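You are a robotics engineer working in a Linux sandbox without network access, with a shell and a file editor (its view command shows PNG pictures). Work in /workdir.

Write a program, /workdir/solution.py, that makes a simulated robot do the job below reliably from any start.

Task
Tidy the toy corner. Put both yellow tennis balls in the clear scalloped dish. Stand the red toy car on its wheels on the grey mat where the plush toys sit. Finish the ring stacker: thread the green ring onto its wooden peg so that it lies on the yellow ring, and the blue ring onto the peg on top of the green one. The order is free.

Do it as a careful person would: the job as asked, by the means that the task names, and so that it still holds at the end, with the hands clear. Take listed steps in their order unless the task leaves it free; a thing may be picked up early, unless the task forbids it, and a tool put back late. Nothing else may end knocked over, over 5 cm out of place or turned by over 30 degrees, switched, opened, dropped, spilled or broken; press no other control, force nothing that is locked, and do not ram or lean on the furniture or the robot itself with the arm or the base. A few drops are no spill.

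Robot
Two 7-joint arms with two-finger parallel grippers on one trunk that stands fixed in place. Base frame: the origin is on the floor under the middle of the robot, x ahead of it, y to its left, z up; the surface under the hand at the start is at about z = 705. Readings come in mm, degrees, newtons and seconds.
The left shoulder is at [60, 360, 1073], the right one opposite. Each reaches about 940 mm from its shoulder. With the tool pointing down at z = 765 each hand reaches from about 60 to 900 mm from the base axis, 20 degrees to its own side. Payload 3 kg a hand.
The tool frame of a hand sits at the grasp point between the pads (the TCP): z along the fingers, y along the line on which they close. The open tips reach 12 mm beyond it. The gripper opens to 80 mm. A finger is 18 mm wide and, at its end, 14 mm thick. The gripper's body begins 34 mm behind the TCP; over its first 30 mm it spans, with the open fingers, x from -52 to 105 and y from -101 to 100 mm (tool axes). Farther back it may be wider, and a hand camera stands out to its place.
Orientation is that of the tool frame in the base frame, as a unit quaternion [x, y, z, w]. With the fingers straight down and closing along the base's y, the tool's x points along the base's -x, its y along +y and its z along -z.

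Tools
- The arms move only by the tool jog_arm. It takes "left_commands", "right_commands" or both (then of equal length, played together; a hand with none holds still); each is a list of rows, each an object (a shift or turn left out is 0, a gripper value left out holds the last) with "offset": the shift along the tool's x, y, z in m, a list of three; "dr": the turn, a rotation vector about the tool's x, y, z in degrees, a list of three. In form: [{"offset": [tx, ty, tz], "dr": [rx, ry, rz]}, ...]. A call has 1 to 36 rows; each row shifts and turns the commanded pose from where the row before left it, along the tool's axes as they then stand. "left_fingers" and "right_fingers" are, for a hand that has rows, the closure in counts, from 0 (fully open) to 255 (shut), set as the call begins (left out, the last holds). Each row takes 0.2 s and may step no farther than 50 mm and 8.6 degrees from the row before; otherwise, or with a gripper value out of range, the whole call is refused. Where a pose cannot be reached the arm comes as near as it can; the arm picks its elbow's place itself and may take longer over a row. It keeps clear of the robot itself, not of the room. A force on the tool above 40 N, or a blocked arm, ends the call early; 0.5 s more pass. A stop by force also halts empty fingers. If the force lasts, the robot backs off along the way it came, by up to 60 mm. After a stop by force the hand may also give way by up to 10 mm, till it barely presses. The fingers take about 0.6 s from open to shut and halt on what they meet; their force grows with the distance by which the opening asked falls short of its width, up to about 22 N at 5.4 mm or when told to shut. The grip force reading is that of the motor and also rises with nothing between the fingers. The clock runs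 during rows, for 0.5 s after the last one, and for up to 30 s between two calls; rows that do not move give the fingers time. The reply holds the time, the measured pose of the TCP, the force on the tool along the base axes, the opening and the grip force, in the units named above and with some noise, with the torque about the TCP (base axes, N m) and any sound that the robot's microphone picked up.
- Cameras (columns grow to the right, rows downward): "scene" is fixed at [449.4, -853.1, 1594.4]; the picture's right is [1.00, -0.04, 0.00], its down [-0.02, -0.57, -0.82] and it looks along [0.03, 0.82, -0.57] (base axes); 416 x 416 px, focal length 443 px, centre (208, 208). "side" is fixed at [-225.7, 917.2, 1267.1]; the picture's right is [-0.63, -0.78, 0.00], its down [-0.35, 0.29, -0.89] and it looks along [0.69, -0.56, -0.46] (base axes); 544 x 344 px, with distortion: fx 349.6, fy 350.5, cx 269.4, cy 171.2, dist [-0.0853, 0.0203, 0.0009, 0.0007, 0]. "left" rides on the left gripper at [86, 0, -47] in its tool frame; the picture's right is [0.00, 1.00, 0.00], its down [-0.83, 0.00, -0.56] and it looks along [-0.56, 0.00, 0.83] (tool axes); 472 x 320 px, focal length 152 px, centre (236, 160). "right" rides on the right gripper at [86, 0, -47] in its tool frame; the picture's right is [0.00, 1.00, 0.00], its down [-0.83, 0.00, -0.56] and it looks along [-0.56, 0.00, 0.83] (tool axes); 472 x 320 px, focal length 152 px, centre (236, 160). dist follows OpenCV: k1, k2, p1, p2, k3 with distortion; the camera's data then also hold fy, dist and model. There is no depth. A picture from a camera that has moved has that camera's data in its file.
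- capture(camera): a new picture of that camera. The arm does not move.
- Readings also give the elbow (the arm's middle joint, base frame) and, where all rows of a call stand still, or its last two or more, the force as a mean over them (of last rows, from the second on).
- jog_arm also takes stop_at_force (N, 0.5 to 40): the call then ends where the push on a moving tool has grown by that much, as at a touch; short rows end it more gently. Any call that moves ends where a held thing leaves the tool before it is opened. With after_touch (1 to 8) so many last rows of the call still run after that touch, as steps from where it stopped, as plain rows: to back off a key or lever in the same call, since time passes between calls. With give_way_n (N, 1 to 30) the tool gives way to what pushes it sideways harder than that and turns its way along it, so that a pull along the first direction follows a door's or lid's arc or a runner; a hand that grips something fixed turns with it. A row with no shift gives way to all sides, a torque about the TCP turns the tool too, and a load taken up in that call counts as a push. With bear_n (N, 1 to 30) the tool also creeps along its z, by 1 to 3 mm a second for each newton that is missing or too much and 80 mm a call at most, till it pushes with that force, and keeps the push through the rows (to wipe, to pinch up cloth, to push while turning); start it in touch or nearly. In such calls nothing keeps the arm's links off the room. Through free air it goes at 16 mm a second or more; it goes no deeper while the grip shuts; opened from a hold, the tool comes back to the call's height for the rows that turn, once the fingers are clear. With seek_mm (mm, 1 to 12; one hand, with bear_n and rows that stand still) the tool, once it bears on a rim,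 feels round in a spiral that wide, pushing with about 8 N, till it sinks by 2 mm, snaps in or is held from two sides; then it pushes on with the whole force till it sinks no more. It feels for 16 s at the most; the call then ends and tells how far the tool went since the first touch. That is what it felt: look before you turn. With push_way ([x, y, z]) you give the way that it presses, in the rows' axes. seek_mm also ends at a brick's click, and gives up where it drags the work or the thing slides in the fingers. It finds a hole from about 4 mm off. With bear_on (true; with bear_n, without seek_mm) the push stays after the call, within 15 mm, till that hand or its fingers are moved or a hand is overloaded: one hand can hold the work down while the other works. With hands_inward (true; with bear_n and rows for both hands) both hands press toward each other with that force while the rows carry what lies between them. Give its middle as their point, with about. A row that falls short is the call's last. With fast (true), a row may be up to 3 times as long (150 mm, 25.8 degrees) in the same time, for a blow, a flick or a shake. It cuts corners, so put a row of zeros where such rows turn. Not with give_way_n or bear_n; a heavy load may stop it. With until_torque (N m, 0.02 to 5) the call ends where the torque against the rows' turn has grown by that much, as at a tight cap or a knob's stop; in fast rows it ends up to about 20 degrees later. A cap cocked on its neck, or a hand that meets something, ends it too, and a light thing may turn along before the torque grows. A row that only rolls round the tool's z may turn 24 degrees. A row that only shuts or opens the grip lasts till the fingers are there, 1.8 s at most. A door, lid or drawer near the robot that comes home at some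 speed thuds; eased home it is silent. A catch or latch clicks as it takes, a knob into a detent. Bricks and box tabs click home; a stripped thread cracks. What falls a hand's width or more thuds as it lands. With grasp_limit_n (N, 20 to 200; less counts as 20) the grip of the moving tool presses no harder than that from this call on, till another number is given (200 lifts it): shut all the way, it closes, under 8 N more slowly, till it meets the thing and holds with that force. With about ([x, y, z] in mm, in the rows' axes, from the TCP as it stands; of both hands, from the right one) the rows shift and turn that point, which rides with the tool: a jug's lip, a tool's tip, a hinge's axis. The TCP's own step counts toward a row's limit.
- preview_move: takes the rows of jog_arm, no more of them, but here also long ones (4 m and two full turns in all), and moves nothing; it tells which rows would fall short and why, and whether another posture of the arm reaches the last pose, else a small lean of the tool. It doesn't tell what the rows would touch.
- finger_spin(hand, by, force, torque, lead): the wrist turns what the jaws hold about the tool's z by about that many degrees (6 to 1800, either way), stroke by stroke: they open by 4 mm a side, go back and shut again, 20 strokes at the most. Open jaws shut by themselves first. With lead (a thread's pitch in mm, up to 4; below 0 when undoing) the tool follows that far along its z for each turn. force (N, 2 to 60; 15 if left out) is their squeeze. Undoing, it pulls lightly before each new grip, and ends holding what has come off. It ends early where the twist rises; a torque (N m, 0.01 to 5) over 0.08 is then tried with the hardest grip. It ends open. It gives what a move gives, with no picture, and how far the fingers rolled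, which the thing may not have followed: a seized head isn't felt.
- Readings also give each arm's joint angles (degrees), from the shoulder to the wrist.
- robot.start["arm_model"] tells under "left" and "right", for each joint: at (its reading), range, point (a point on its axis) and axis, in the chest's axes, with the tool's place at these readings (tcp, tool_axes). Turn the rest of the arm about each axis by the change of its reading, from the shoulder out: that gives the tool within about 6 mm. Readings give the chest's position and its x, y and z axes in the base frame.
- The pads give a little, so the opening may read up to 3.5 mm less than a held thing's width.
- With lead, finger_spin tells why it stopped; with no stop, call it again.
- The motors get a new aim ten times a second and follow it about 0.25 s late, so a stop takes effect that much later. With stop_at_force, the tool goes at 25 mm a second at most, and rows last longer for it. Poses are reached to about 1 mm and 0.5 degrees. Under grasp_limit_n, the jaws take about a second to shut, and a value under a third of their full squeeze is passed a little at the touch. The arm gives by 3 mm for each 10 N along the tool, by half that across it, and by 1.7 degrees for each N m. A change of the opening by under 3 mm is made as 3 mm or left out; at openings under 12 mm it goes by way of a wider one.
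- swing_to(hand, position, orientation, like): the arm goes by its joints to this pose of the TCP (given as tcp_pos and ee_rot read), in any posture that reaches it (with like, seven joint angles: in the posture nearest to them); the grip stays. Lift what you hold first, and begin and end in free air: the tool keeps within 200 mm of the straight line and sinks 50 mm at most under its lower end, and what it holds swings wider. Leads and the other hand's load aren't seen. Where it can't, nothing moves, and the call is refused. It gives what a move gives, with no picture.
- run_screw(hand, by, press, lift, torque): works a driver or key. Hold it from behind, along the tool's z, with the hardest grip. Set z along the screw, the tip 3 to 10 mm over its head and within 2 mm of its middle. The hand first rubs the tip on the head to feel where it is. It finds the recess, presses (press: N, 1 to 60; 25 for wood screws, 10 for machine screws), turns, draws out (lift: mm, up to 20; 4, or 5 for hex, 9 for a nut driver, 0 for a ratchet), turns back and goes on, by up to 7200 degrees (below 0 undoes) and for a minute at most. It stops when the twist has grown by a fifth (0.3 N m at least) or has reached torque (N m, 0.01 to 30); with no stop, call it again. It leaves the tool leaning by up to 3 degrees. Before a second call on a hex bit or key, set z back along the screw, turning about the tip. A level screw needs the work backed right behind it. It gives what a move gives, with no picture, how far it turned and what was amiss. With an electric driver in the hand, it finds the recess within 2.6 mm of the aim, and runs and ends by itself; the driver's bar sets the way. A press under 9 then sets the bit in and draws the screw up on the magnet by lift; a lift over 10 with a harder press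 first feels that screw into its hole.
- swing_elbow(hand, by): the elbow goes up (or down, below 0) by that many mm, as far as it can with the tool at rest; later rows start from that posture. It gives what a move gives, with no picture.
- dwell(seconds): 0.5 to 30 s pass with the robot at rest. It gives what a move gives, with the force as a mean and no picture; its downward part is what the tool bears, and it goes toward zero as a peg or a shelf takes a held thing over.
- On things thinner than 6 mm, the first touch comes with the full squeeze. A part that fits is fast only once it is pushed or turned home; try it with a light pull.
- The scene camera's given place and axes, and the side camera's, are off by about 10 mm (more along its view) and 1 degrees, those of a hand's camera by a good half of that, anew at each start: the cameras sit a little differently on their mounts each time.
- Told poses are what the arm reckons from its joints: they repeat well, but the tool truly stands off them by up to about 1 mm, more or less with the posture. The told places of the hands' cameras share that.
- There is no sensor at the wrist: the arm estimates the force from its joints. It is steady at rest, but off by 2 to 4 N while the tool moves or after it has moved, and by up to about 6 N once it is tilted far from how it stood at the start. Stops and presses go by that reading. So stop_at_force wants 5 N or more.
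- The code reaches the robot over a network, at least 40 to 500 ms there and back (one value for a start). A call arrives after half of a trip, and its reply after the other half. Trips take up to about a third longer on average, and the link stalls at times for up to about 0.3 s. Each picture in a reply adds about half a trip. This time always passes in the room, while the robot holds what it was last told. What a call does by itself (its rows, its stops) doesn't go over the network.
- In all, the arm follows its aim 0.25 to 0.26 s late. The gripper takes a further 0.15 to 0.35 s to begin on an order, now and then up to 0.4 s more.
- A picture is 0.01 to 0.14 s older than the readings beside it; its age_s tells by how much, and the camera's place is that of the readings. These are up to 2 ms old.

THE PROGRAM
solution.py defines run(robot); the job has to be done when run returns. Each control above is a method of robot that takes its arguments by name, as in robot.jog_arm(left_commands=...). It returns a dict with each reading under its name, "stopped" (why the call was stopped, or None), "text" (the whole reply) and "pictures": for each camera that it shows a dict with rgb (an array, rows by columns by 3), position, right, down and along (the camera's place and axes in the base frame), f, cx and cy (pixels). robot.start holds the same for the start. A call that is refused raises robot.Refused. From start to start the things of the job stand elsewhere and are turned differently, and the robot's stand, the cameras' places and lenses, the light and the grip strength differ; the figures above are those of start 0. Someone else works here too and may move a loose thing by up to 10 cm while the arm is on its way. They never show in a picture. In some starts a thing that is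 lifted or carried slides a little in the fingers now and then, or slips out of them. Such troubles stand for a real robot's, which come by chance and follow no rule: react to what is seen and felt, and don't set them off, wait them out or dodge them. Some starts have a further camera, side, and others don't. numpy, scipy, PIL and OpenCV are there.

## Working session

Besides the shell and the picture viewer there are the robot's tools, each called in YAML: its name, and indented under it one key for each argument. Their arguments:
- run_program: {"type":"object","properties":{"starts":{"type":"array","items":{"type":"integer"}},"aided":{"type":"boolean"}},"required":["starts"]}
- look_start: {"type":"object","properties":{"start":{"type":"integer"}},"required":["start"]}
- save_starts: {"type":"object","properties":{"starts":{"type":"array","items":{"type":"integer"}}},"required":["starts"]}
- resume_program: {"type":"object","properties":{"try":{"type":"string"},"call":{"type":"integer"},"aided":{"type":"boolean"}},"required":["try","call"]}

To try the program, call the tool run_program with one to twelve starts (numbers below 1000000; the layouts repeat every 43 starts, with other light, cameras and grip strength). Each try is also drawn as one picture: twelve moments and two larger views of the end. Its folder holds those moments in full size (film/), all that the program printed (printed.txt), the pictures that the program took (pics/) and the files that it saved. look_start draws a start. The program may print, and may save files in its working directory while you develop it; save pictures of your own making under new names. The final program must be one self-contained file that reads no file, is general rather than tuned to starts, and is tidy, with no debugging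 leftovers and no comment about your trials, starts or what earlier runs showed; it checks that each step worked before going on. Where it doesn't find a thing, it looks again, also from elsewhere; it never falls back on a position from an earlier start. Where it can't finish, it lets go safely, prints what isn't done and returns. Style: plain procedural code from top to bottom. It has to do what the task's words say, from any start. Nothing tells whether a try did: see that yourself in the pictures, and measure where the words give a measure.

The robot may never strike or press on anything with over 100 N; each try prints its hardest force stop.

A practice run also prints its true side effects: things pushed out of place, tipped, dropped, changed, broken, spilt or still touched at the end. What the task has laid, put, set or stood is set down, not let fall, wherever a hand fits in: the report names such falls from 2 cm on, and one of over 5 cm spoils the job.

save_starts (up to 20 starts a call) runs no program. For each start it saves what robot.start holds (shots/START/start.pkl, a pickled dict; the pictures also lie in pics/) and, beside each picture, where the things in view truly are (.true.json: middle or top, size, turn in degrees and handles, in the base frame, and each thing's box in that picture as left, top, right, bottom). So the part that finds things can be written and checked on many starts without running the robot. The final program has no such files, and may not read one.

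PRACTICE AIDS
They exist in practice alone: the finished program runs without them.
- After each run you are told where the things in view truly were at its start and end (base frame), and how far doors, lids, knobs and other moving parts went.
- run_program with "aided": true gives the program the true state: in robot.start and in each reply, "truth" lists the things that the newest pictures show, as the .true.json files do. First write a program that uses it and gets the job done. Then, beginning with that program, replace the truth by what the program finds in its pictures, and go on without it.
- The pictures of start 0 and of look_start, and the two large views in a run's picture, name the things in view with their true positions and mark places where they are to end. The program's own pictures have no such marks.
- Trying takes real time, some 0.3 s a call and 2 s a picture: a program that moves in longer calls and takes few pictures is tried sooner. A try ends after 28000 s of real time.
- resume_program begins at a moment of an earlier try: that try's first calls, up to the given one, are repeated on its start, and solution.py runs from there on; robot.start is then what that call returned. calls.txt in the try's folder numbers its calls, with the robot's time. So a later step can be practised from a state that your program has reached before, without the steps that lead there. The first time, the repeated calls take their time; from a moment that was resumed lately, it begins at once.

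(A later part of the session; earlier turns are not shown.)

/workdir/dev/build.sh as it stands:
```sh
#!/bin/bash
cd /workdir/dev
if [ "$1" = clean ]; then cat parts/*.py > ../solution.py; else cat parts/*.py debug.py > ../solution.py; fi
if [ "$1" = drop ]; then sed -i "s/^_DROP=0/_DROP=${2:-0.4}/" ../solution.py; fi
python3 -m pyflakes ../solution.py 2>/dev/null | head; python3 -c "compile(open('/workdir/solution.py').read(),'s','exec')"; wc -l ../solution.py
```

```bash
cd /workdir; cat runs/030_start70/log.txt | cut -c1-200 | sed -n 1,90p
```

```text
  #1 t527 swing_to r   p [ 499.8 -444.   971.6] q [-10, -9, 2, 146, -17, 43, -85] dq 3 F [-0.8, -1.4, 1.5] w 80.0  
 #2 look 1 right di(q0.71 d570)[-2. -0.] st(q0.79 d528)[ 2.7 -2. ] ba(q0.84 d599)[2.  3.8] gr(q0.75 d509)[ 3.7 -2. ] gr?(q0.52 d641)[116.   39.4]
  #3 t530 swing_to r   p [ 626.5 -435.4  986.8] q [-9, 12, 3, 115, -9, 59, -44] dq 4 F [-0.8, -0.3, 1.8] w 80.0  
  #4 t532 swing_to r   p [ 724.4 -393.7  971.3] q [0, 33, -3, 84, 1, 75, -4] dq 0 F [-1.7, 0.9, 1.5] w 80.0  
 #5 look 2 right ma(q0.40 d509)@[763. -13. 705.] di(q0.81 d445)[-2.5 -0. ] bl(q0.83 d341)[ 1.9 -1.2]
  #6 t537 swing_to r   p [ 479.7 -318.8  948.2] q [-1, -7, -4, 148, 45, 52, 53] dq 2 F [-2.2, 0.1, 0.3] w 80.0  
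 #7 look 3 right di(q0.91 d394)[-2.3 -1. ] st(q0.71 d535)[ 1.5 -1.9] ba(q0.86 d422)[1.2 2.9]
  #8 t541 swing_to r   p [ 438.1 -406.2 1028. ] q [-14, -24, -1, 150, 23, 60, 13] dq 0 F [-0.9, 0.2, 2.7] w 80.0  
  #9 t543 swing_to r   p [ 359.8 -499.7 1095.1] q [-28, -41, 2, 152, 2, 69, -26] dq 1 F [-1.2, -0.7, 1.5] w 80.0  
  #10 t547 swing_to l   p [ 515.1  202.2 1002.4] q [-10, -10, 25, 142, 30, 42, 26] dq 2 F [-0.1, 0.3, -0.8] w 79.8  
  #11 t549 swing_to l   p [499.9 -75.1 948.1] q [38, 15, 6, 123, 55, 28, 86] dq 2 F [-1.2, 0.8, 0.6] w 79.8  
 #12 look 4 left di(q0.90 d333)[-4.  -2.2] st(q0.65 d573)[ 0.2 -1. ] ba(q0.68 d345)[-0.6  2. ]
  #13 t553 swing_to l   p [ 622.4 -103.8  975.6] q [32, 34, 2, 87, 33, 56, 70] dq 0 F [-1.3, 0.2, 0.9] w 79.8  
  #14 t554 swing_to l   p [724.3  -7.7 971. ] q [28, 53, -3, 50, 12, 83, 54] dq 3 F [-0.5, 1.6, 0.3] w 79.8  
 #15 look 5 left ma(q0.69 d347)@[760. -15. 705.] di(q0.73 d304)[-4.3 -1.4] st(q0.64 d514)[-1.1 -0.7] ca(q1.00 d449)[-1.5 -0.1]y-0 ba(q0.88 d503)[-2.6  0.1] ba(q0.94 d297)[-1.7  1.2]
  #16 t558 swing_to l   p [612.2  21.6 960.4] q [36, 33, -3, 85, -7, 78, 9] dq 1 F [0.3, -0.5, -1.3] w 79.8  
  #17 t561 swing_to l   p [480.1  89.5 947.6] q [44, 14, -2, 119, -26, 73, -36] dq 2 F [-1.5, -3.9, -1.0] w 79.8  
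 #18 look 6 left ma(q0.67 d457)@[760. -16. 705.] di(q0.47 d386)[-4.  -1.5] ca(q1.00 d513)[-0.8 -0.7]y-0 ba(q0.88 d433)[-2.1 -0.9]
t561 survey scene [-8.7  1.7 -5.1] [ 0.1 -0.2 -0.4] right [-0.2 -0.3 13.4] [-0.1  0.3 -0.3] left [-2.2  0.8  1.3] [ 0.2  0.1 -0.6] side [-0.8 -5.8  1.3] [0.3 0.2 0.3] corner [759.9 -16.  705. ] (12.0s
t561 plan_pick ball@[706. 348. 738.] left place c23.3 head 75 lean 58 -> [ 584. -103.  748.] (1.2s)
  #19 t565 swing_to l   p [694.5 304.  866.5] q [32, 39, -16, 103, -57, 61, -47] dq 2 F [-3.2, -3.1, -0.2] w 79.8  
 #20 look 7 left ba(q0.61 d233)[-1.8 -0.6]
t565 plan_pick ball@[706. 348. 738.] left place c23.0 head 75 lean 58 -> [ 584. -103.  748.] (1.1s)
  #21 t568 jog_arm l 1  p [694.1 303.7 866.5] q [32, 39, -17, 104, -58, 61, -46]  F [-0.8, -4.5, -0.1] w 79.8  
  #22 t573 jog_arm l 20  p [694.9 305.2 766.2] q [31, 52, -16, 97, -58, 57, -41]  F [-2.7, -2.4, 0.1] w 79.8  
 #23 look 8 left ba(q0.88 d133)[-2.1 -1.9]
  #24 t576 jog_arm l 10  p [705.4 344.4 740.3] q [28, 55, -17, 96, -60, 53, -40]  F [-1.5, -3.8, 0.2] w 79.8  
  #25 t578 jog_arm l 1 255 p [704.9 343.6 740.2] q [28, 55, -17, 96, -60, 53, -40]  F [-1.7, -4.0, -1.4] w 42.5  
t578 grasp ball left place True (0.1s)
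  #26 t585 jog_arm l 27  p [493.8  53.8 761.4] q [55, 42, -5, 114, -60, 65, -27]  F [-1.6, -2.0, -0.7] w 42.5  
 #27 look 9 scene ma(q0.80 d1144)@[760. -16. 705.] di(q0.83 d1101)[-3.8 -1.8] st(q0.55 d886)[-1.3 -1.6] ca(q0.98 d1290)[-1.  -0.8]y-0 baH[-1.1 -1.2  1.2] ba(q0.76 d1125)[-1.1  0.8] bl(q0.84 d842)[-0.9
  #28 t590 jog_arm l 13  p [ 581.5 -106.7  788.9] q [56, 61, -3, 73, -56, 76, -47]  F [-1.9, -1.7, -0.8] w 42.5  
 #29 look 10 left ma(q0.79 d266)@[760. -16. 705.] di(q0.74 d165)[-6.5 -2.6] ca(q0.51 d450)[-0.6 -0.6]y-0 baH[-1.  -1.   0.7] ba(q0.71 d181)[-2.3 -0.7]
t590 carry place [ 581.8 -104.3  743. ] (2.6s)
  #30 t592 jog_arm l 1  p [ 579.4 -107.2  789.2] q [57, 61, -3, 73, -56, 76, -47]  F [-0.7, -2.4, -0.5] w 42.5  
  #31 t595 jog_arm l 12  p [ 579.7 -106.6  745.6] q [57, 67, -3, 69, -56, 74, -46]  F [-0.6, -1.0, -1.6] w 42.5  
t595 lower True z 0.4 (0.0s)
  #32 t596 jog_arm l 1 0 p [ 579.6 -106.6  745.6] q [57, 67, -3, 69, -56, 74, -46]  F [-0.5, -0.9, -1.2] w 80.0  
  #33 t599 jog_arm l 10  p [ 550.8 -137.8  871.8] q [60, 53, -1, 74, -54, 82, -50]  F [-0.5, -3.3, -1.7] w 80.0  
 #34 look 11 left ma(q0.77 d355)@[759. -16. 705.] di(q0.87 d259)[-4.8 -2.3] ca(q0.95 d530)[-0.5 -0.6]y-0 ba(q0.60 d237)[-2.5 -0.1] ba(q0.70 d276)[-2.2 -0.9]
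  #35 t604 swing_to l   p [784.8  59.6 916.2] q [32, 47, -6, 78, -46, 47, -103] dq 1 F [-0.2, -1.2, -2.4] w 80.0  
  #36 t606 swing_to l   p [839.6 195.3 888. ] q [10, 46, 0, 89, -28, 13, -144] dq 1 F [0.4, 2.0, -2.0] w 80.0  
 #37 look 12 left ma(q0.61 d366)@[759. -16. 705.] ca(q0.97 d236)[-2.4 -1.3]y-0
t606 check_on car True (1.6s)
  #38 t609 swing_to l   p [838.9 194.4 995.4] q [6, 36, 6, 90, -25, 23, -149] dq 1 F [-0.1, 2.0, -0.8] w 80.0  
  #39 t612 swing_to l   p [ 600.6    2.1 1296.6] q [-6, -8, 38, 109, -13, 33, -98] dq 2 F [1.0, 0.2, -0.9] w 80.0  
  #40 t615 swing_to l   p [ 382.5  -76.2 1142.8] q [-23, -52, 75, 130, 1, 44, -48] dq 0 F [-0.6, -0.1, 1.0] w 80.0  
  #41 t617 swing_to l   p [ 427.5  185.1 1194.3] q [-11, -49, 38, 143, 0, 58, -24] dq 2 F [0.3, -0.5, -2.5] w 80.0  
  #42 t618 swing_to l   p [ 360.5  354.1 1094.7] q [-4, -48, 4, 156, 3, 71, -2] dq 0 F [-0.4, -0.5, 1.1] w 80.0  
  #43 t622 swing_to r   p [ 642.  -513.8 1114.2] q [-14, 1, 1, 116, -10, 50, -79] dq 5 F [-1.1, -0.5, 1.6] w 80.0  
  #44 t624 swing_to r   p [ 879.6 -361.7  994.7] q [8, 42, -9, 79, -22, 33, -131] dq 2 F [-1.4, -0.8, 1.9] w 80.0  
  #45 t625 swing_to r   p [ 879.9 -361.4  887.5] q [9, 51, -11, 78, -25, 24, -125] dq 3 F [-1.2, -1.2, 1.5] w 80.0  
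 #46 look 13 right bl(q0.98 d156)[-0.7 -0.5]
t625 check_on blue True (2.3s)
  #47 t629 swing_to r   p [574.8 -19.9 910.8] q [38, 20, -4, 120, -11, 31, -136] dq 1 F [-1.9, -0.3, 2.2] w 80.0  
 #48 look 14 right di(q0.79 d231)[-2.5 -0. ] ba(q0.94 d246)[-1.4 -0.2] ba(q0.95 d222)[-1.1 -0.3]
t629 check_on ball True (1.2s)
  #49 t633 swing_to r   p [ 548.3 -330.3 1042.2] q [6, -10, -1, 136, -5, 49, -81] dq 0 F [-1.1, 0.4, 2.0] w 80.0  
  #50 t636 swing_to r   p [ 359.3 -499.9 1094.5] q [-28, -41, 2, 153, 2, 68, -26] dq 1 F [-0.9, -0.1, 2.9] w 80.0  
end t636 pics 14 cpu 25
scene [-11.2   1.8  -0.5] [ 0.1 -0.1 -0.5] right [ 0.3  0.5 14.2] [-0.   0.3 -0.2] left [-2.9 -1.7  0.9] [-0.1  0.1 -0.6] side [-1.2 -4.1  3.4] [0.4 0.2 0.2]
```

View /workdir/runs/030_start70/film.png

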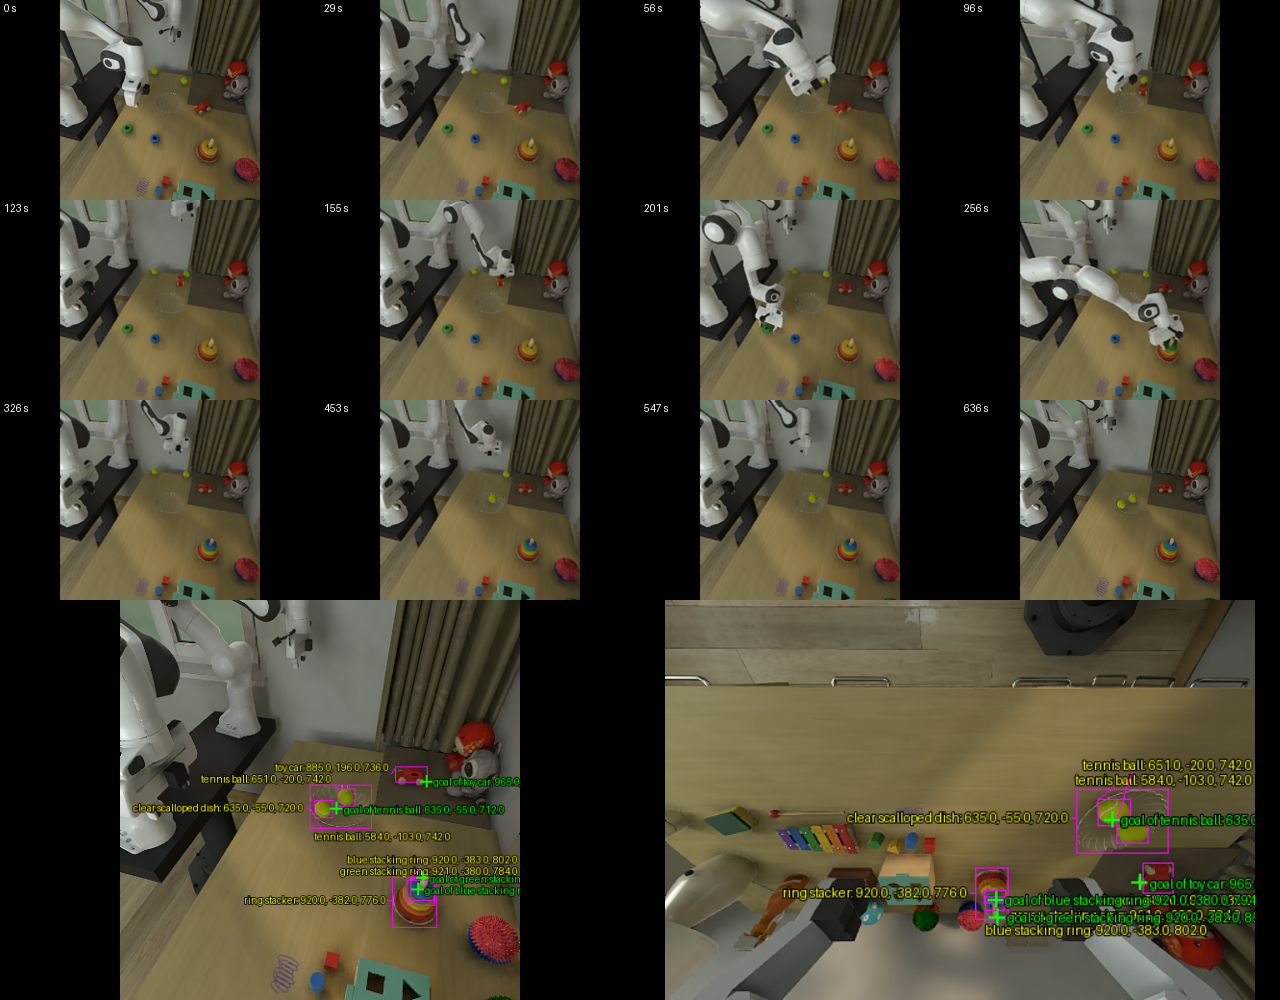

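```bash
cd /workdir; dev/build.sh clean; awk 'length>120' solution.py | wc -l; grep -n "DEBUG\|open(\|pickle\|truth" solution.py; md5sum solution.py; cp solution.py /tmp/solution_final_c.py; ls runs | sed 's/.*_start//' | sort -n | uniq | tr '\n' ' '; ls shots | sort -n | tr '\n' ' '
```

```text
1491 ../solution.py
0
d672de178caea63895f5a7f2e614ee88  solution.py
0 1 2 3 4 5 6 7 8 9 10 11 12 13 14 15 16 17 18 19 20 21 22 23 24 25 26 27 28 29 30 31 32 33 34 35 36 37 38 39 40 41 42 43 44 45 46 47 48 49 50 51 52 53 54 55 56 57 58 59 60 61 62 63 64 65 66 67 68 69 70 71 72 73 74 75 76 77 78 79 80 81 82 83 84 86 87 88 90 91 93 95 99 102 105 106 113 122 123 124 133 135 138 139 142 145 146 148 149 150 154 156 165 166 172 173 174 175 177 179 183 184 186 187 190 192 194 195 196 198 200 201 208 209 216 223 0 1 2 3 4 5 6 7 8 9 10 11 12 13 14 15 16 17 18 19 20 21 22 23 24 25 26 27 28 29 30 31 32 33 34 35 36 37 38 39 40 41 70 73 83 116 126 159 166 169 209 252 295 
```

run_program:
  starts: [89,92,94,96,97,98,100,101,103,104,107,108]

```text
start 89: the program ran to its end; ended at 281 s after 114 calls; force stops 0; side effects: none; picture: runs/031_start89/film.png
truly, at the start (base frame, mm): tennis ball middle [582.0, 672.0, 738.0], turned -165.0 degrees; clear scalloped dish middle [500.0, 407.0, 720.0], turned -90.0 degrees; tennis ball middle [351.0, 622.0, 738.0], turned 130.0 degrees; toy car middle [920.0, 219.0, 736.0], turned -152.0 degrees; grey top top [865.0, 558.0, 705.0], turned -90.0 degrees; green stacking ring middle [344.0, 170.0, 714.0], turned -96.0 degrees; ring stacker middle [675.0, -18.0, 776.0], turned 143.0 degrees; blue stacking ring middle [500.0, 109.0, 714.0], turned -138.0 degrees; yellow stacking ring middle [675.0, -18.0, 766.0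], turned 143.0 degrees; orange stacking ring middle [675.0, -18.0, 748.0], turned 143.0 degrees; red stacking ring middle [675.0, -18.0, 730.0], turned 143.0 degrees
truly, at the end (base frame, mm): tennis ball middle [540.0, 362.0, 742.0], turned -150.0 degrees; clear scalloped dish middle [500.0, 407.0, 720.0], turned -90.0 degrees; tennis ball middle [461.0, 403.0, 742.0], turned 129.0 degrees; toy car middle [807.0, 485.0, 736.0], turned -126.0 degrees; grey top top [865.0, 558.0, 705.0], turned -90.0 degrees; green stacking ring middle [675.0, -18.0, 784.0], turned -122.0 degrees; ring stacker middle [675.0, -18.0, 776.0], turned 143.0 degrees; blue stacking ring middle [675.0, -17.0, 802.0], turned -142.0 degrees; glockenspiel mallet middle [512.0, -570.0, 713.0], turned -90.0 degrees
truly, parts that move: shape sorter lid turns from 0 (shut) to 115 (open) degrees: -0 at the start, -0 to -0 on the way, -0 at the end; front wheels of the red toy car turns from 0 (shut) to 360 (open) degrees: 0 at the start, -1 to 0 on the way, -0.8 at the end; rear wheels of the red toy car turns from 0 (shut) to 360 (open) degrees: 0 at the start, -1.4 to 0 on the way, -1.1 at the end

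start 92: the program ran to its end; ended at 359 s after 163 calls; force stops 0; side effects: none; picture: runs/031_start92/film.png
truly, at the start (base frame, mm): tennis ball middle [625.0, 467.0, 738.0], turned 175.0 degrees; clear scalloped dish middle [487.0, 159.0, 720.0], turned 132.0 degrees; tennis ball middle [338.0, 554.0, 738.0], turned 109.0 degrees; toy car middle [941.0, 192.0, 736.0], turned 87.0 degrees; grey top top [865.0, 459.0, 705.0], turned -90.0 degrees; green stacking ring middle [354.0, -137.0, 714.0], turned -160.0 degrees; ring stacker middle [838.0, -49.0, 776.0], turned -128.0 degrees; blue stacking ring middle [682.0, -142.0, 714.0], turned 76.0 degrees; yellow stacking ring middle [838.0, -49.0, 766.0], turned -128.0 degrees; orange stacking ring middle [838.0, -49.0, 748.0], turned -128.0 degrees; red cube block middle [630.0, -340.0, 721.0], turned -90.0 degrees; red stacking ring middle [838.0, -49.0, 730.0], turned -128.0 degrees; blue cylinder block middle [608.0, -393.0, 724.0], turned -73.0 degrees; shape sorter lid middle [763.0, -415.0, 794.0], turned to -0.0 degrees (shut 0.0, open 115.0)
truly, at the end (base frame, mm): tennis ball middle [522.0, 155.0, 742.0], turned -171.0 degrees; clear scalloped dish middle [471.0, 153.0, 720.0], turned 141.0 degrees; tennis ball middle [442.0, 180.0, 742.0], turned 109.0 degrees; toy car middle [806.0, 390.0, 736.0], turned 67.0 degrees; grey top top [865.0, 459.0, 705.0], turned -90.0 degrees; green stacking ring middle [837.0, -49.0, 784.0], turned -167.0 degrees; ring stacker middle [838.0, -49.0, 776.0], turned -128.0 degrees; blue stacking ring middle [836.0, -49.0, 802.0], turned 76.0 degrees; green hexagon block middle [608.0, -499.0, 724.0], turned -39.0 degrees
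truly, parts that move: shape sorter lid turns from 0 (shut) to 115 (open) degrees: -0 at the start, -0 to -0 on the way, -0 at the end; front wheels of the red toy car turns from 0 (shut) to 360 (open) degrees: -0 at the start, -0 to 609.2 on the way, 609.2 at the end; rear wheels of the red toy car turns from 0 (shut) to 360 (open) degrees: -0 at the start, -0 to 816.1 on the way, 814.5 at the end

start 94: the program ran to its end; ended at 308 s after 137 calls; force stops 0; side effects: none; picture: runs/031_start94/film.png
truly, at the start (base frame, mm): tennis ball middle [504.0, 658.0, 738.0], turned 97.0 degrees; clear scalloped dish middle [500.0, 354.0, 720.0], turned -90.0 degrees; tennis ball middle [260.0, 619.0, 738.0], turned 42.0 degrees; toy car middle [951.0, 227.0, 736.0], turned 100.0 degrees; grey top top [865.0, 558.0, 705.0], turned -90.0 degrees; green stacking ring middle [366.0, 72.0, 714.0], turned 41.0 degrees; ring stacker middle [782.0, -1.0, 776.0], turned -47.0 degrees; blue stacking ring middle [486.0, 180.0, 714.0], turned -173.0 degrees; yellow stacking ring middle [782.0, -1.0, 766.0], turned -47.0 degrees; orange stacking ring middle [782.0, -1.0, 748.0], turned -47.0 degrees; red stacking ring middle [782.0, -1.0, 730.0], turned -47.0 degrees; red cube block middle [630.0, -240.0, 721.0], turned -90.0 degrees
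truly, at the end (base frame, mm): tennis ball middle [499.0, 388.0, 742.0], turned 97.0 degrees; clear scalloped dish middle [500.0, 354.0, 720.0], turned -90.0 degrees; tennis ball middle [521.0, 312.0, 742.0], turned -3.0 degrees; toy car middle [806.0, 484.0, 736.0], turned 161.0 degrees; grey top top [865.0, 558.0, 705.0], turned -90.0 degrees; green stacking ring middle [782.0, -1.0, 784.0], turned 28.0 degrees; ring stacker middle [782.0, -1.0, 776.0], turned -47.0 degrees; blue stacking ring middle [781.0, -1.0, 802.0], turned 164.0 degrees; glockenspiel mallet middle [512.0, -570.0, 713.0], turned -90.0 degrees
truly, parts that move: shape sorter lid turns from 0 (shut) to 115 (open) degrees: -0 at the start, -0 to -0 on the way, -0 at the end; rear wheels of the red toy car turns from 0 (shut) to 360 (open) degrees: 0 at the start, -1.9 to 291.8 on the way, 288 at the end; front wheels of the red toy car turns from 0 (shut) to 360 (open) degrees: 0 at the start, -0.7 to 0.1 on the way, -0.2 at the end; top grey drawer slides from 0 (shut) to 296 (open) mm: 0 at the start, 0 to 0 on the way, 0 at the end

start 96: the program ran to its end; ended at 310 s after 128 calls; force stops 0; side effects: none; picture: runs/031_start96/film.png
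truly, at the start (base frame, mm): tennis ball middle [581.0, 607.0, 738.0], turned 41.0 degrees; clear scalloped dish middle [550.0, 367.0, 720.0], turned -90.0 degrees; tennis ball middle [402.0, 593.0, 738.0], turned -92.0 degrees; toy car middle [916.0, 232.0, 736.0], turned -131.0 degrees; grey top top [915.0, 508.0, 705.0], turned -90.0 degrees; green stacking ring middle [372.0, 76.0, 714.0], turned -71.0 degrees; ring stacker middle [686.0, 56.0, 776.0], turned 85.0 degrees; blue stacking ring middle [565.0, -49.0, 714.0], turned -8.0 degrees; yellow stacking ring middle [686.0, 56.0, 766.0], turned 85.0 degrees; orange stacking ring middle [686.0, 56.0, 748.0], turned 85.0 degrees; red stacking ring middle [686.0, 56.0, 730.0], turned 85.0 degrees
truly, at the end (base frame, mm): tennis ball middle [555.0, 403.0, 742.0], turned 41.0 degrees; clear scalloped dish middle [550.0, 367.0, 720.0], turned -90.0 degrees; tennis ball middle [522.0, 323.0, 742.0], turned -6.0 degrees; toy car middle [845.0, 434.0, 736.0], turned 49.0 degrees; grey top top [915.0, 508.0, 705.0], turned -90.0 degrees; green stacking ring middle [688.0, 56.0, 784.0], turned -73.0 degrees; ring stacker middle [686.0, 56.0, 776.0], turned 85.0 degrees; blue stacking ring middle [685.0, 56.0, 802.0], turned -8.0 degrees
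truly, parts that move: shape sorter lid turns from 0 (shut) to 115 (open) degrees: -0 at the start, -0 to -0 on the way, -0 at the end; front wheels of the red toy car turns from 0 (shut) to 360 (open) degrees: -0 at the start, -0.3 to 1.5 on the way, 1.5 at the end; rear wheels of the red toy car turns from 0 (shut) to 360 (open) degrees: -0 at the start, -0.4 to 297.6 on the way, 297.6 at the end

start 97: the program ran to its end; ended at 263 s after 123 calls; force stops 0; side effects: none; picture: runs/031_start97/film.png
truly, at the start (base frame, mm): tennis ball middle [604.0, 210.0, 738.0], turned 126.0 degrees; clear scalloped dish middle [550.0, 29.0, 720.0], turned -90.0 degrees; tennis ball middle [489.0, 298.0, 738.0], turned 91.0 degrees; toy car middle [619.0, -150.0, 736.0], turned 14.0 degrees; grey top top [915.0, 208.0, 705.0], turned -90.0 degrees; green stacking ring middle [380.0, -284.0, 714.0], turned -91.0 degrees; ring stacker middle [847.0, -296.0, 776.0], turned 84.0 degrees; blue stacking ring middle [708.0, -350.0, 714.0], turned 124.0 degrees; rear wheels of the red toy car middle [584.0, -159.0, 721.0], turned to 0.0 degrees (shut 0.0, open 360.0); front wheels of the red toy car middle [654.0, -141.0, 721.0], turned to 0.0 degrees (shut 0.0, open 360.0)
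truly, at the end (base frame, mm): tennis ball middle [590.0, 16.0, 742.0], turned 126.0 degrees; clear scalloped dish middle [550.0, 29.0, 720.0], turned -90.0 degrees; tennis ball middle [526.0, 60.0, 742.0], turned 91.0 degrees; toy car middle [858.0, 136.0, 736.0], turned 14.0 degrees; grey top top [915.0, 208.0, 705.0], turned -90.0 degrees; green stacking ring middle [849.0, -296.0, 784.0], turned -87.0 degrees; ring stacker middle [847.0, -296.0, 776.0], turned 84.0 degrees; blue stacking ring middle [847.0, -296.0, 802.0], turned 125.0 degrees
truly, parts that move: rear wheels of the red toy car turns from 0 (shut) to 360 (open) degrees: 0 at the start, -0.3 to 3.3 on the way, 2.8 at the end; front wheels of the red toy car turns from 0 (shut) to 360 (open) degrees: 0 at the start, 0 to 2 on the way, 2 at the end; shape sorter lid turns from 0 (shut) to 115 (open) degrees: -0 at the start, -0 to -0 on the way, -0 at the end

start 98: the program ran to its end; ended at 329 s after 133 calls; force stops 0; side effects: none; picture: runs/031_start98/film.png
truly, at the start (base frame, mm): tennis ball middle [606.0, 323.0, 738.0], turned -71.0 degrees; clear scalloped dish middle [600.0, 118.0, 720.0], turned -90.0 degrees; tennis ball middle [468.0, 352.0, 738.0], turned 69.0 degrees; toy car middle [804.0, -6.0, 736.0], turned 129.0 degrees; grey top top [965.0, 259.0, 705.0], turned -90.0 degrees; green stacking ring middle [366.0, -100.0, 714.0], turned -60.0 degrees; ring stacker middle [760.0, -318.0, 776.0], turned -93.0 degrees; blue stacking ring middle [753.0, -144.0, 714.0], turned 126.0 degrees; yellow stacking ring middle [760.0, -318.0, 766.0], turned -94.0 degrees; orange stacking ring middle [760.0, -318.0, 748.0], turned -94.0 degrees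; red stacking ring middle [760.0, -318.0, 730.0], turned -93.0 degrees
truly, at the end (base frame, mm): tennis ball middle [644.0, 104.0, 742.0], turned -52.0 degrees; clear scalloped dish middle [600.0, 118.0, 720.0], turned -90.0 degrees; tennis ball middle [571.0, 145.0, 742.0], turned 69.0 degrees; toy car middle [900.0, 181.0, 736.0], turned 130.0 degrees; grey top top [965.0, 259.0, 705.0], turned -90.0 degrees; green stacking ring middle [761.0, -318.0, 784.0], turned -60.0 degrees; ring stacker middle [760.0, -318.0, 776.0], turned -93.0 degrees; blue stacking ring middle [760.0, -318.0, 802.0], turned 126.0 degrees
truly, parts that move: shape sorter lid turns from 0 (shut) to 115 (open) degrees: -0 at the start, -0 to -0 on the way, -0 at the end; front wheels of the red toy car turns from 0 (shut) to 360 (open) degrees: -0 at the start, -0 to 53.6 on the way, 51.5 at the end; rear wheels of the red toy car turns from 0 (shut) to 360 (open) degrees: -0 at the start, -51 to 0.2 on the way, -50.6 at the end

start 100: the program ran to its end; ended at 584 s after 313 calls; force stops 0; side effects: car tipped; picture: runs/031_start100/film.png
truly, at the start (base frame, mm): tennis ball middle [489.0, 321.0, 738.0], turned -140.0 degrees; clear scalloped dish middle [641.0, -109.0, 720.0], turned -171.0 degrees; tennis ball middle [393.0, -57.0, 738.0], turned 52.0 degrees; toy car middle [790.0, -398.0, 736.0], turned 68.0 degrees; grey top top [865.0, 209.0, 705.0], turned -90.0 degrees; green stacking ring middle [377.0, -361.0, 714.0], turned -126.0 degrees; ring stacker middle [647.0, -401.0, 776.0], turned 89.0 degrees; blue stacking ring middle [518.0, -348.0, 714.0], turned -80.0 degrees; yellow stacking ring middle [647.0, -401.0, 766.0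], turned 89.0 degrees; orange stacking ring middle [647.0, -401.0, 748.0], turned 89.0 degrees; red stacking ring middle [647.0, -401.0, 730.0], turned 89.0 degrees
truly, at the end (base frame, mm): tennis ball middle [626.0, -74.0, 742.0], turned -141.0 degrees; clear scalloped dish middle [641.0, -109.0, 720.0], turned -171.0 degrees; tennis ball middle [639.0, -161.0, 742.0], turned 50.0 degrees; toy car middle [817.0, -364.0, 736.0], turned 153.0 degrees; grey top top [865.0, 209.0, 705.0], turned -90.0 degrees; green stacking ring middle [647.0, -400.0, 784.0], turned -144.0 degrees; ring stacker middle [647.0, -401.0, 776.0], turned 89.0 degrees; blue stacking ring middle [647.0, -401.0, 802.0], turned -79.0 degrees; yellow stacking ring middle [647.0, -401.0, 766.0], turned 89.0 degrees
truly, parts that move: rear wheels of the red toy car turns from 0 (shut) to 360 (open) degrees: 0 at the start, -0.2 to 99.1 on the way, 99.1 at the end; shape sorter lid turns from 0 (shut) to 115 (open) degrees: -0 at the start, -0 to -0 on the way, -0 at the end; front wheels of the red toy car turns from 0 (shut) to 360 (open) degrees: 0 at the start, -0.4 to 88.2 on the way, 88.2 at the end; left birch drawer slides from 0 (shut) to 304 (open) mm: 0 at the start, 0 to 0 on the way, 0 at the end; top grey drawer slides from 0 (shut) to 296 (open) mm: 0 at the start, 0 to 0 on the way, 0 at the end; music box drum turns from 0 (shut) to 360 (open) degrees: 0 at the start, 0 to 0 on the way, 0 at the end; music box crank turns from 0 (shut) to 360 (open) degrees: -0 at the start, -0 to -0 on the way, -0 at the end; middle grey drawer slides from 0 (shut) to 296 (open) mm: 0 at the start, 0 to 0 on the way, 0 at the end
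Not done: the red car is not on the mat

start 101: the program ran to its end; ended at 289 s after 122 calls; force stops 0; side effects: none; picture: runs/031_start101/film.png
truly, at the start (base frame, mm): tennis ball middle [522.0, 276.0, 738.0], turned -22.0 degrees; clear scalloped dish middle [624.0, -103.0, 720.0], turned -100.0 degrees; tennis ball middle [426.0, 166.0, 738.0], turned -20.0 degrees; toy car middle [896.0, -395.0, 736.0], turned -59.0 degrees; grey top top [915.0, 209.0, 705.0], turned -90.0 degrees; green stacking ring middle [330.0, -290.0, 714.0], turned 82.0 degrees; ring stacker middle [657.0, -395.0, 776.0], turned -152.0 degrees; blue stacking ring middle [530.0, -494.0, 714.0], turned -90.0 degrees; yellow stacking ring middle [657.0, -395.0, 766.0], turned -153.0 degrees; orange stacking ring middle [657.0, -395.0, 748.0], turned -153.0 degrees; red stacking ring middle [657.0, -395.0, 730.0], turned -152.0 degrees; red cube block middle [680.0, -590.0, 721.0], turned -90.0 degrees; blue cylinder block middle [658.0, -643.0, 724.0], turned -73.0 degrees; yellow triangle block middle [685.0, -693.0, 724.0], turned -56.0 degrees; shape sorter lid middle [813.0, -665.0, 794.0], turned to -0.0 degrees (shut 0.0, open 115.0); left birch drawer middle [431.0, -306.0, 591.0], slid to 0.0 (shut 0.0, open 304.0)
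truly, at the end (base frame, mm): tennis ball middle [621.0, -64.0, 742.0], turned -22.0 degrees; clear scalloped dish middle [624.0, -103.0, 720.0], turned -100.0 degrees; tennis ball middle [597.0, -145.0, 742.0], turned -21.0 degrees; toy car middle [808.0, 89.0, 736.0], turned 7.0 degrees; grey top top [915.0, 209.0, 705.0], turned -90.0 degrees; green stacking ring middle [657.0, -396.0, 784.0], turned 90.0 degrees; ring stacker middle [657.0, -395.0, 776.0], turned -153.0 degrees; blue stacking ring middle [657.0, -396.0, 802.0], turned -90.0 degrees
truly, parts that move: shape sorter lid turns from 0 (shut) to 115 (open) degrees: -0 at the start, -0 to -0 on the way, -0 at the end; left birch drawer slides from 0 (shut) to 304 (open) mm: 0 at the start, 0 to 0 on the way, 0 at the end; top grey drawer slides from 0 (shut) to 296 (open) mm: 0 at the start, 0 to 0 on the way, 0 at the end; rear wheels of the red toy car turns from 0 (shut) to 360 (open) degrees: 0 at the start, 0 to 2.7 on the way, 2.6 at the end; front wheels of the red toy car turns from 0 (shut) to 360 (open) degrees: 0 at the start, 0 to 4.6 on the way, 4.5 at the end; middle grey drawer slides from 0 (shut) to 296 (open) mm: 0 at the start, 0 to 0 on the way, 0 at the end

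start 103: the program ran to its end; ended at 298 s after 133 calls; force stops 0; side effects: none; picture: runs/031_start103/film.png
truly, at the start (base frame, mm): tennis ball middle [518.0, 361.0, 738.0], turned 16.0 degrees; clear scalloped dish middle [550.0, 186.0, 720.0], turned -90.0 degrees; tennis ball middle [329.0, 380.0, 738.0], turned -65.0 degrees; toy car middle [879.0, 49.0, 736.0], turned -118.0 degrees; grey top top [915.0, 308.0, 705.0], turned -90.0 degrees; green stacking ring middle [416.0, -188.0, 714.0], turned -56.0 degrees; ring stacker middle [566.0, -139.0, 776.0], turned 22.0 degrees; blue stacking ring middle [657.0, -274.0, 714.0], turned -115.0 degrees; yellow stacking ring middle [566.0, -139.0, 766.0], turned 22.0 degrees; orange stacking ring middle [566.0, -139.0, 748.0], turned 22.0 degrees; red stacking ring middle [566.0, -139.0, 730.0], turned 22.0 degrees
truly, at the end (base frame, mm): tennis ball middle [590.0, 158.0, 742.0], turned 46.0 degrees; clear scalloped dish middle [550.0, 186.0, 720.0], turned -90.0 degrees; tennis ball middle [515.0, 202.0, 742.0], turned -65.0 degrees; toy car middle [855.0, 236.0, 736.0], turned -23.0 degrees; grey top top [915.0, 308.0, 705.0], turned -90.0 degrees; green stacking ring middle [567.0, -140.0, 784.0], turned -55.0 degrees; ring stacker middle [566.0, -139.0, 776.0], turned 22.0 degrees; blue stacking ring middle [567.0, -139.0, 802.0], turned -115.0 degrees
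truly, parts that move: left birch drawer slides from 0 (shut) to 304 (open) mm: 0 at the start, 0 to 0 on the way, 0 at the end; shape sorter lid turns from 0 (shut) to 115 (open) degrees: -0 at the start, -0 to -0 on the way, -0 at the end; front wheels of the red toy car turns from 0 (shut) to 360 (open) degrees: -0 at the start, -3.6 to 0.8 on the way, -3.6 at the end; rear wheels of the red toy car turns from 0 (shut) to 360 (open) degrees: -0 at the start, -158.1 to -0 on the way, -154.5 at the end; top grey drawer slides from 0 (shut) to 296 (open) mm: 0 at the start, 0 to 0 on the way, 0 at the end; middle grey drawer slides from 0 (shut) to 296 (open) mm: 0 at the start, 0 to 0 on the way, 0 at the end

start 104: the program ran to its end; ended at 309 s after 131 calls; force stops 0; side effects: none; picture: runs/031_start104/film.png
truly, at the start (base frame, mm): tennis ball middle [510.0, -7.0, 738.0], turned 159.0 degrees; clear scalloped dish middle [500.0, -198.0, 720.0], turned -90.0 degrees; tennis ball middle [245.0, 45.0, 738.0], turned -57.0 degrees; toy car middle [877.0, -349.0, 736.0], turned 85.0 degrees; grey top top [865.0, 209.0, 705.0], turned -90.0 degrees; green stacking ring middle [338.0, -368.0, 714.0], turned -162.0 degrees; ring stacker middle [650.0, -478.0, 776.0], turned -90.0 degrees; blue stacking ring middle [520.0, -402.0, 714.0], turned -61.0 degrees; yellow stacking ring middle [650.0, -478.0, 766.0], turned -90.0 degrees; orange stacking ring middle [650.0, -478.0, 748.0], turned -90.0 degrees; red stacking ring middle [650.0, -478.0, 730.0], turned -90.0 degrees; red cube block middle [630.0, -590.0, 721.0], turned -90.0 degrees; blue cylinder block middle [608.0, -643.0, 724.0], turned -73.0 degrees; yellow triangle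 block middle [635.0, -693.0, 724.0], turned -56.0 degrees; green hexagon block middle [608.0, -749.0, 724.0], turned -39.0 degrees; shape sorter lid middle [763.0, -665.0, 794.0], turned to -0.0 degrees (shut 0.0, open 115.0)
truly, at the end (base frame, mm): tennis ball middle [540.0, -177.0, 742.0], turned 160.0 degrees; clear scalloped dish middle [500.0, -198.0, 720.0], turned -90.0 degrees; tennis ball middle [465.0, -191.0, 742.0], turned -58.0 degrees; toy car middle [778.0, 136.0, 736.0], turned 28.0 degrees; grey top top [865.0, 209.0, 705.0], turned -90.0 degrees; green stacking ring middle [652.0, -478.0, 784.0], turned -148.0 degrees; ring stacker middle [650.0, -478.0, 776.0], turned -90.0 degrees; blue stacking ring middle [649.0, -478.0, 802.0], turned -61.0 degrees; yellow stacking ring middle [650.0, -478.0, 766.0], turned -90.0 degrees
truly, parts that move: shape sorter lid turns from 0 (shut) to 115 (open) degrees: -0 at the start, -0 to -0 on the way, -0 at the end; rear wheels of the red toy car turns from 0 (shut) to 360 (open) degrees: 0 at the start, -63.8 to 2.1 on the way, -61.4 at the end; front wheels of the red toy car turns from 0 (shut) to 360 (open) degrees: 0 at the start, -1.2 to 0.4 on the way, 0.3 at the end; left birch drawer slides from 0 (shut) to 304 (open) mm: 0 at the start, 0 to 0 on the way, 0 at the end; top grey drawer slides from 0 (shut) to 296 (open) mm: 0 at the start, 0 to 0 on the way, 0 at the end; middle grey drawer slides from 0 (shut) to 296 (open) mm: 0 at the start, 0 to 0 on the way, 0 at the end

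start 107: the program ran to its end; ended at 285 s after 132 calls; force stops 0; side effects: none; picture: runs/031_start107/film.png
truly, at the start (base frame, mm): tennis ball middle [603.0, 565.0, 738.0], turned -48.0 degrees; clear scalloped dish middle [653.0, 263.0, 720.0], turned 50.0 degrees; tennis ball middle [384.0, 640.0, 738.0], turned 171.0 degrees; toy car middle [951.0, 223.0, 736.0], turned -71.0 degrees; grey top top [865.0, 659.0, 705.0], turned -90.0 degrees; green stacking ring middle [288.0, 92.0, 714.0], turned 159.0 degrees; ring stacker middle [650.0, -7.0, 776.0], turned -90.0 degrees; blue stacking ring middle [480.0, -67.0, 714.0], turned -90.0 degrees; yellow stacking ring middle [650.0, -7.0, 766.0], turned -90.0 degrees; orange stacking ring middle [650.0, -7.0, 748.0], turned -90.0 degrees; red stacking ring middle [650.0, -7.0, 730.0], turned -90.0 degrees; red cube block middle [630.0, -140.0, 721.0], turned -90.0 degrees; shape sorter lid middle [763.0, -215.0, 794.0], turned to -0.0 degrees (shut 0.0, open 115.0); blue cylinder block middle [608.0, -193.0, 724.0], turned -73.0 degrees; shape sorter box middle [765.0, -215.0, 747.0], turned -90.0 degrees; yellow triangle block middle [635.0, -243.0, 724.0], turned -56.0 degrees
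truly, at the end (base frame, mm): tennis ball middle [642.0, 300.0, 742.0], turned -48.0 degrees; clear scalloped dish middle [653.0, 263.0, 720.0], turned 50.0 degrees; tennis ball middle [628.0, 219.0, 742.0], turned -175.0 degrees; toy car middle [808.0, 645.0, 736.0], turned 7.0 degrees; grey top top [865.0, 659.0, 705.0], turned -90.0 degrees; green stacking ring middle [649.0, -7.0, 784.0], turned -139.0 degrees; ring stacker middle [650.0, -7.0, 776.0], turned -90.0 degrees; blue stacking ring middle [651.0, -7.0, 802.0], turned -75.0 degrees; glockenspiel mallet middle [512.0, -470.0, 713.0], turned -90.0 degrees; toy glockenspiel middle [600.0, -470.0, 718.0], turned -90.0 degrees
truly, parts that move: shape sorter lid turns from 0 (shut) to 115 (open) degrees: -0 at the start, -0 to -0 on the way, -0 at the end; left birch drawer slides from 0 (shut) to 304 (open) mm: 0 at the start, 0 to 0 on the way, 0 at the end; rear wheels of the red toy car turns from 0 (shut) to 360 (open) degrees: -0 at the start, -1.3 to 1.9 on the way, -1.3 at the end; front wheels of the red toy car turns from 0 (shut) to 360 (open) degrees: -0 at the start, -903.1 to -0 on the way, -902.9 at the end; music box crank turns from 0 (shut) to 360 (open) degrees: -0 at the start, -0 to -0 on the way, -0 at the end; music box drum turns from 0 (shut) to 360 (open) degrees: 0 at the start, 0 to 0 on the way, 0 at the end

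start 108: the program ran to its end; ended at 325 s after 131 calls; force stops 0; side effects: none; picture: runs/031_start108/film.png
truly, at the start (base frame, mm): tennis ball middle [583.0, 201.0, 738.0], turned 13.0 degrees; clear scalloped dish middle [566.0, -28.0, 720.0], turned 3.0 degrees; tennis ball middle [340.0, 274.0, 738.0], turned 144.0 degrees; toy car middle [790.0, -23.0, 736.0], turned -157.0 degrees; grey top top [915.0, 208.0, 705.0], turned -90.0 degrees; green stacking ring middle [408.0, -386.0, 714.0], turned -108.0 degrees; ring stacker middle [854.0, -316.0, 776.0], turned -146.0 degrees; blue stacking ring middle [656.0, -403.0, 714.0], turned -45.0 degrees; front wheels of the red toy car middle [757.0, -37.0, 721.0], turned to -0.0 degrees (shut 0.0, open 360.0); rear wheels of the red toy car middle [823.0, -9.0, 721.0], turned to -0.0 degrees (shut 0.0, open 360.0); left birch drawer middle [431.0, -306.0, 591.0], slid to 0.0 (shut 0.0, open 304.0)
truly, at the end (base frame, mm): tennis ball middle [584.0, 1.0, 742.0], turned 13.0 degrees; clear scalloped dish middle [566.0, -28.0, 720.0], turned 3.0 degrees; tennis ball middle [523.0, -55.0, 742.0], turned 144.0 degrees; toy car middle [857.0, 134.0, 736.0], turned -157.0 degrees; grey top top [915.0, 208.0, 705.0], turned -90.0 degrees; green stacking ring middle [855.0, -316.0, 784.0], turned -81.0 degrees; ring stacker middle [854.0, -316.0, 776.0], turned -146.0 degrees; blue stacking ring middle [855.0, -317.0, 802.0], turned -13.0 degrees
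truly, parts that move: front wheels of the red toy car turns from 0 (shut) to 360 (open) degrees: -0 at the start, -142 to 0.1 on the way, -140.4 at the end; rear wheels of the red toy car turns from 0 (shut) to 360 (open) degrees: -0 at the start, -235 to -0 on the way, -231.8 at the end; left birch drawer slides from 0 (shut) to 304 (open) mm: 0 at the start, 0 to 0 on the way, 0 at the end; shape sorter lid turns from 0 (shut) to 115 (open) degrees: -0 at the start, -0 to -0 on the way, -0 at the end; top grey drawer slides from 0 (shut) to 296 (open) mm: 0 at the start, 0 to 0 on the way, 0 at the end; middle grey drawer slides from 0 (shut) to 296 (open) mm: 0 at the start, 0 to 0 on the way, 0 at the end
```

View /workdir/runs/031_start100/film.png

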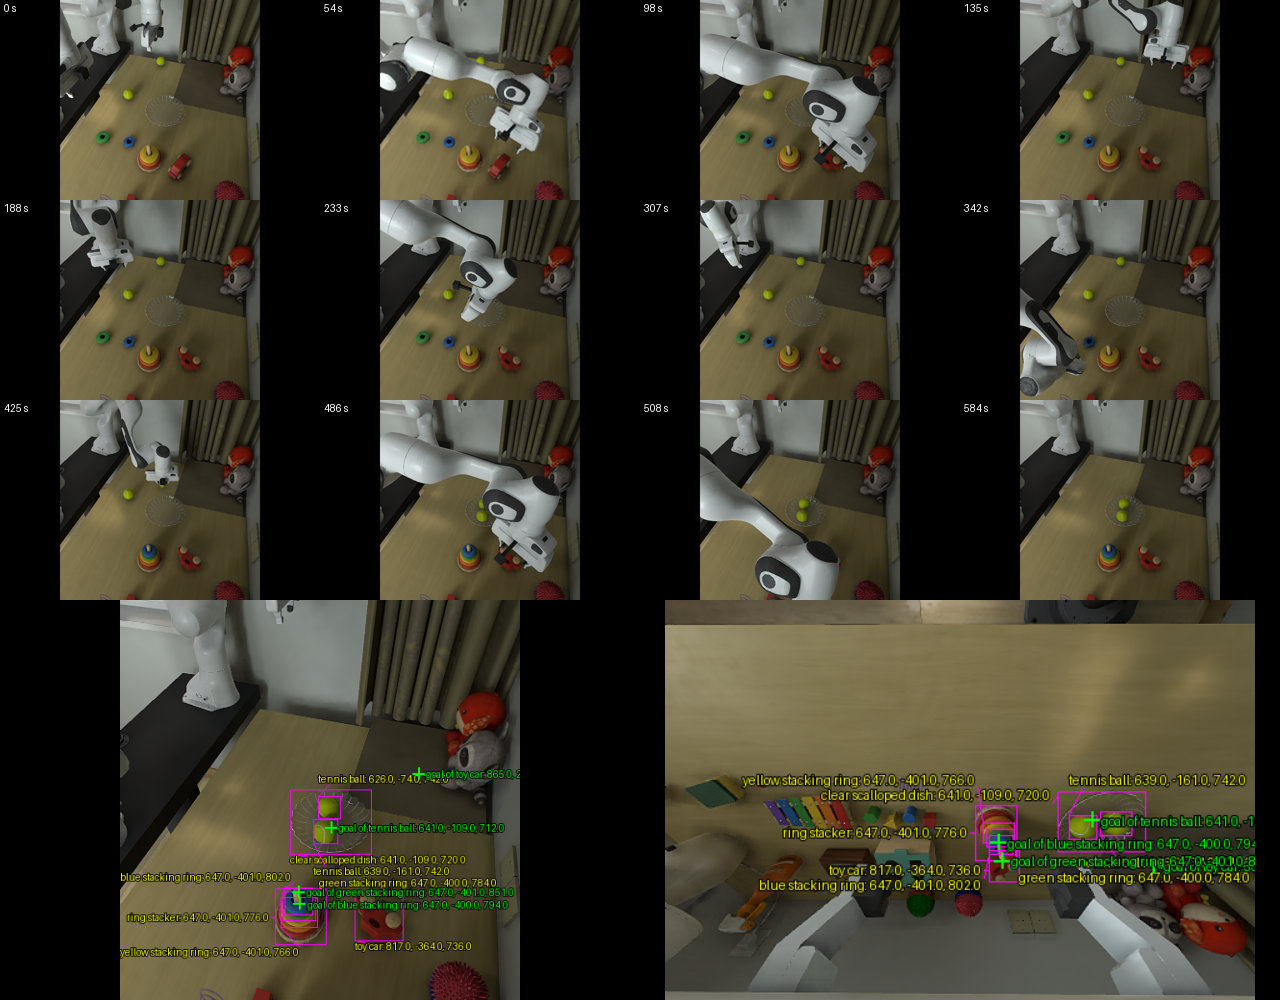

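```bash
cd /workdir; sed -n 1,80p runs/031_start100/calls.txt | tr '\n' ';'; echo; ls runs/031_start100 runs/031_start100/pics | head -80; for d in runs/031_*; do echo $d $(grep -c dwell $d/calls.txt); done; cat dev/mont.py
```

```text
1 6.1 s swing_to;2 7.8 s swing_to;3 10.6 s swing_to;4 10.6 s capture;5 14.6 s swing_to;6 14.6 s capture;7 18.9 s swing_to;8 18.9 s capture;9 22.1 s swing_to;10 23.8 s swing_to;11 27.2 s swing_to;12 29.0 s swing_to;13 30.8 s swing_to;14 30.9 s capture;15 34.2 s swing_to;16 36.7 s swing_to;17 36.7 s capture;18 40.1 s swing_to;19 41.9 s swing_to;20 41.9 s capture;21 46.5 s swing_to;22 48.3 s swing_to;23 51.3 s swing_to;24 53.5 s swing_to;25 53.6 s capture;26 58.7 s jog_arm;27 63.5 s jog_arm;28 63.6 s capture;29 66.5 s jog_arm;30 67.8 s jog_arm;31 70.5 s jog_arm;32 71.9 s dwell;33 73.4 s jog_arm;34 76.0 s jog_arm;35 78.5 s dwell;36 78.5 s capture;37 82.3 s swing_to;38 83.9 s swing_to;39 85.5 s swing_to;40 85.5 s capture;41 88.0 s swing_to;42 88.1 s capture;43 91.8 s swing_to;44 94.0 s swing_to;45 94.1 s capture;46 94.7 s capture;47 97.2 s swing_to;48 97.3 s capture;49 98.0 s capture;50 101.1 s swing_to;51 101.1 s capture;52 101.6 s capture;53 105.2 s swing_to;54 107.1 s swing_to;55 107.2 s capture;56 107.5 s capture;57 110.8 s swing_to;58 110.9 s capture;59 111.1 s capture;60 115.2 s swing_to;61 117.4 s swing_to;62 119.7 s swing_to;63 121.9 s swing_to;64 122.0 s capture;65 122.7 s capture;66 126.5 s swing_to;67 128.6 s swing_to;68 132.5 s swing_to;69 134.8 s swing_to;70 134.8 s capture;71 135.1 s capture;72 137.6 s swing_to;73 139.7 s swing_to;74 141.8 s swing_to;75 144.8 s swing_to;76 148.0 s swing_to;77 148.0 s capture;78 148.7 s capture;79 153.7 s swing_to;80 153.7 s capture;
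runs/031_start100:
calls.txt
film
film.png
pics
printed.txt
solution.py

runs/031_start100/pics:
000_left.json
000_left.png
000_right.json
000_right.png
000_scene.json
000_scene.png
000_side.json
000_side.png
005_right.json
005_right.png
008_right.json
008_right.png
010_right.json
010_right.png
018_left.json
018_left.png
022_left.json
022_left.png
026_left.json
026_left.png
033_right.json
033_right.png
037_right.json
037_right.png
048_right.json
048_right.png
053_right.json
053_right.png
055_right.json
055_right.png
059_right.json
059_right.png
060_scene.json
060_scene.png
062_right.json
062_right.png
063_scene.json
063_scene.png
065_right.json
065_right.png
066_scene.json
066_scene.png
070_right.json
070_right.png
071_scene.json
071_scene.png
073_right.json
073_right.png
074_scene.json
074_scene.png
080_right.json
080_right.png
081_scene.json
081_scene.png
087_left.json
087_left.png
088_scene.json
088_scene.png
095_right.json
095_right.png
096_scene.json
096_scene.png
098_right.json
098_right.png
099_scene.json
099_scene.png
103_right.json
103_right.png
104_scene.json
104_scene.png
107_right.json
runs/031_start100 2
runs/031_start101 0
runs/031_start103 0
runs/031_start104 0
runs/031_start107 1
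runs/031_start108 0
runs/031_start89 0
runs/031_start92 0
runs/031_start94 0
runs/031_start96 0
runs/031_start97 0
runs/031_start98 2
import sys, cv2, numpy as np, pickle
def up(im,s): return cv2.resize(im,None,fx=s,fy=s,interpolation=cv2.INTER_CUBIC)
def grid(ims,n):
    h=max(i.shape[0] for i in ims); w=max(i.shape[1] for i in ims)
    rows=(len(ims)+n-1)//n
    G=np.zeros((rows*h,n*w,3),np.uint8)
    for k,i in enumerate(ims):
        G[k//n*h:k//n*h+i.shape[0],k%n*w:k%n*w+i.shape[1]]=i
    return G
def save(name,rgb): cv2.imwrite('/workdir/view/'+name+'.png',rgb[...,::-1])
def label(im,t):
    im=np.ascontiguousarray(im); cv2.putText(im,str(t),(4,16),cv2.FONT_HERSHEY_SIMPLEX,0.55,(255,255,0),1,cv2.LINE_AA); return im
def gam(im,g=0.7): return (255*(im/255.)**g).astype(np.uint8)
def start(n): return pickle.load(open(f'/workdir/shots/{n}/start.pkl','rb'))
import json,glob
def truth(n):
    T={}
    for f in sorted(glob.glob(f'/workdir/shots/{n}/pics/000_*.true.json')):
        for t in json.load(open(f))['things']:
            L=T.setdefault(t['name'],[])
            key=t.get('centre',t.get('top'))
            if not any(u.get('centre',u.get('top'))==key for u in L): L.append(t)
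    return T
```

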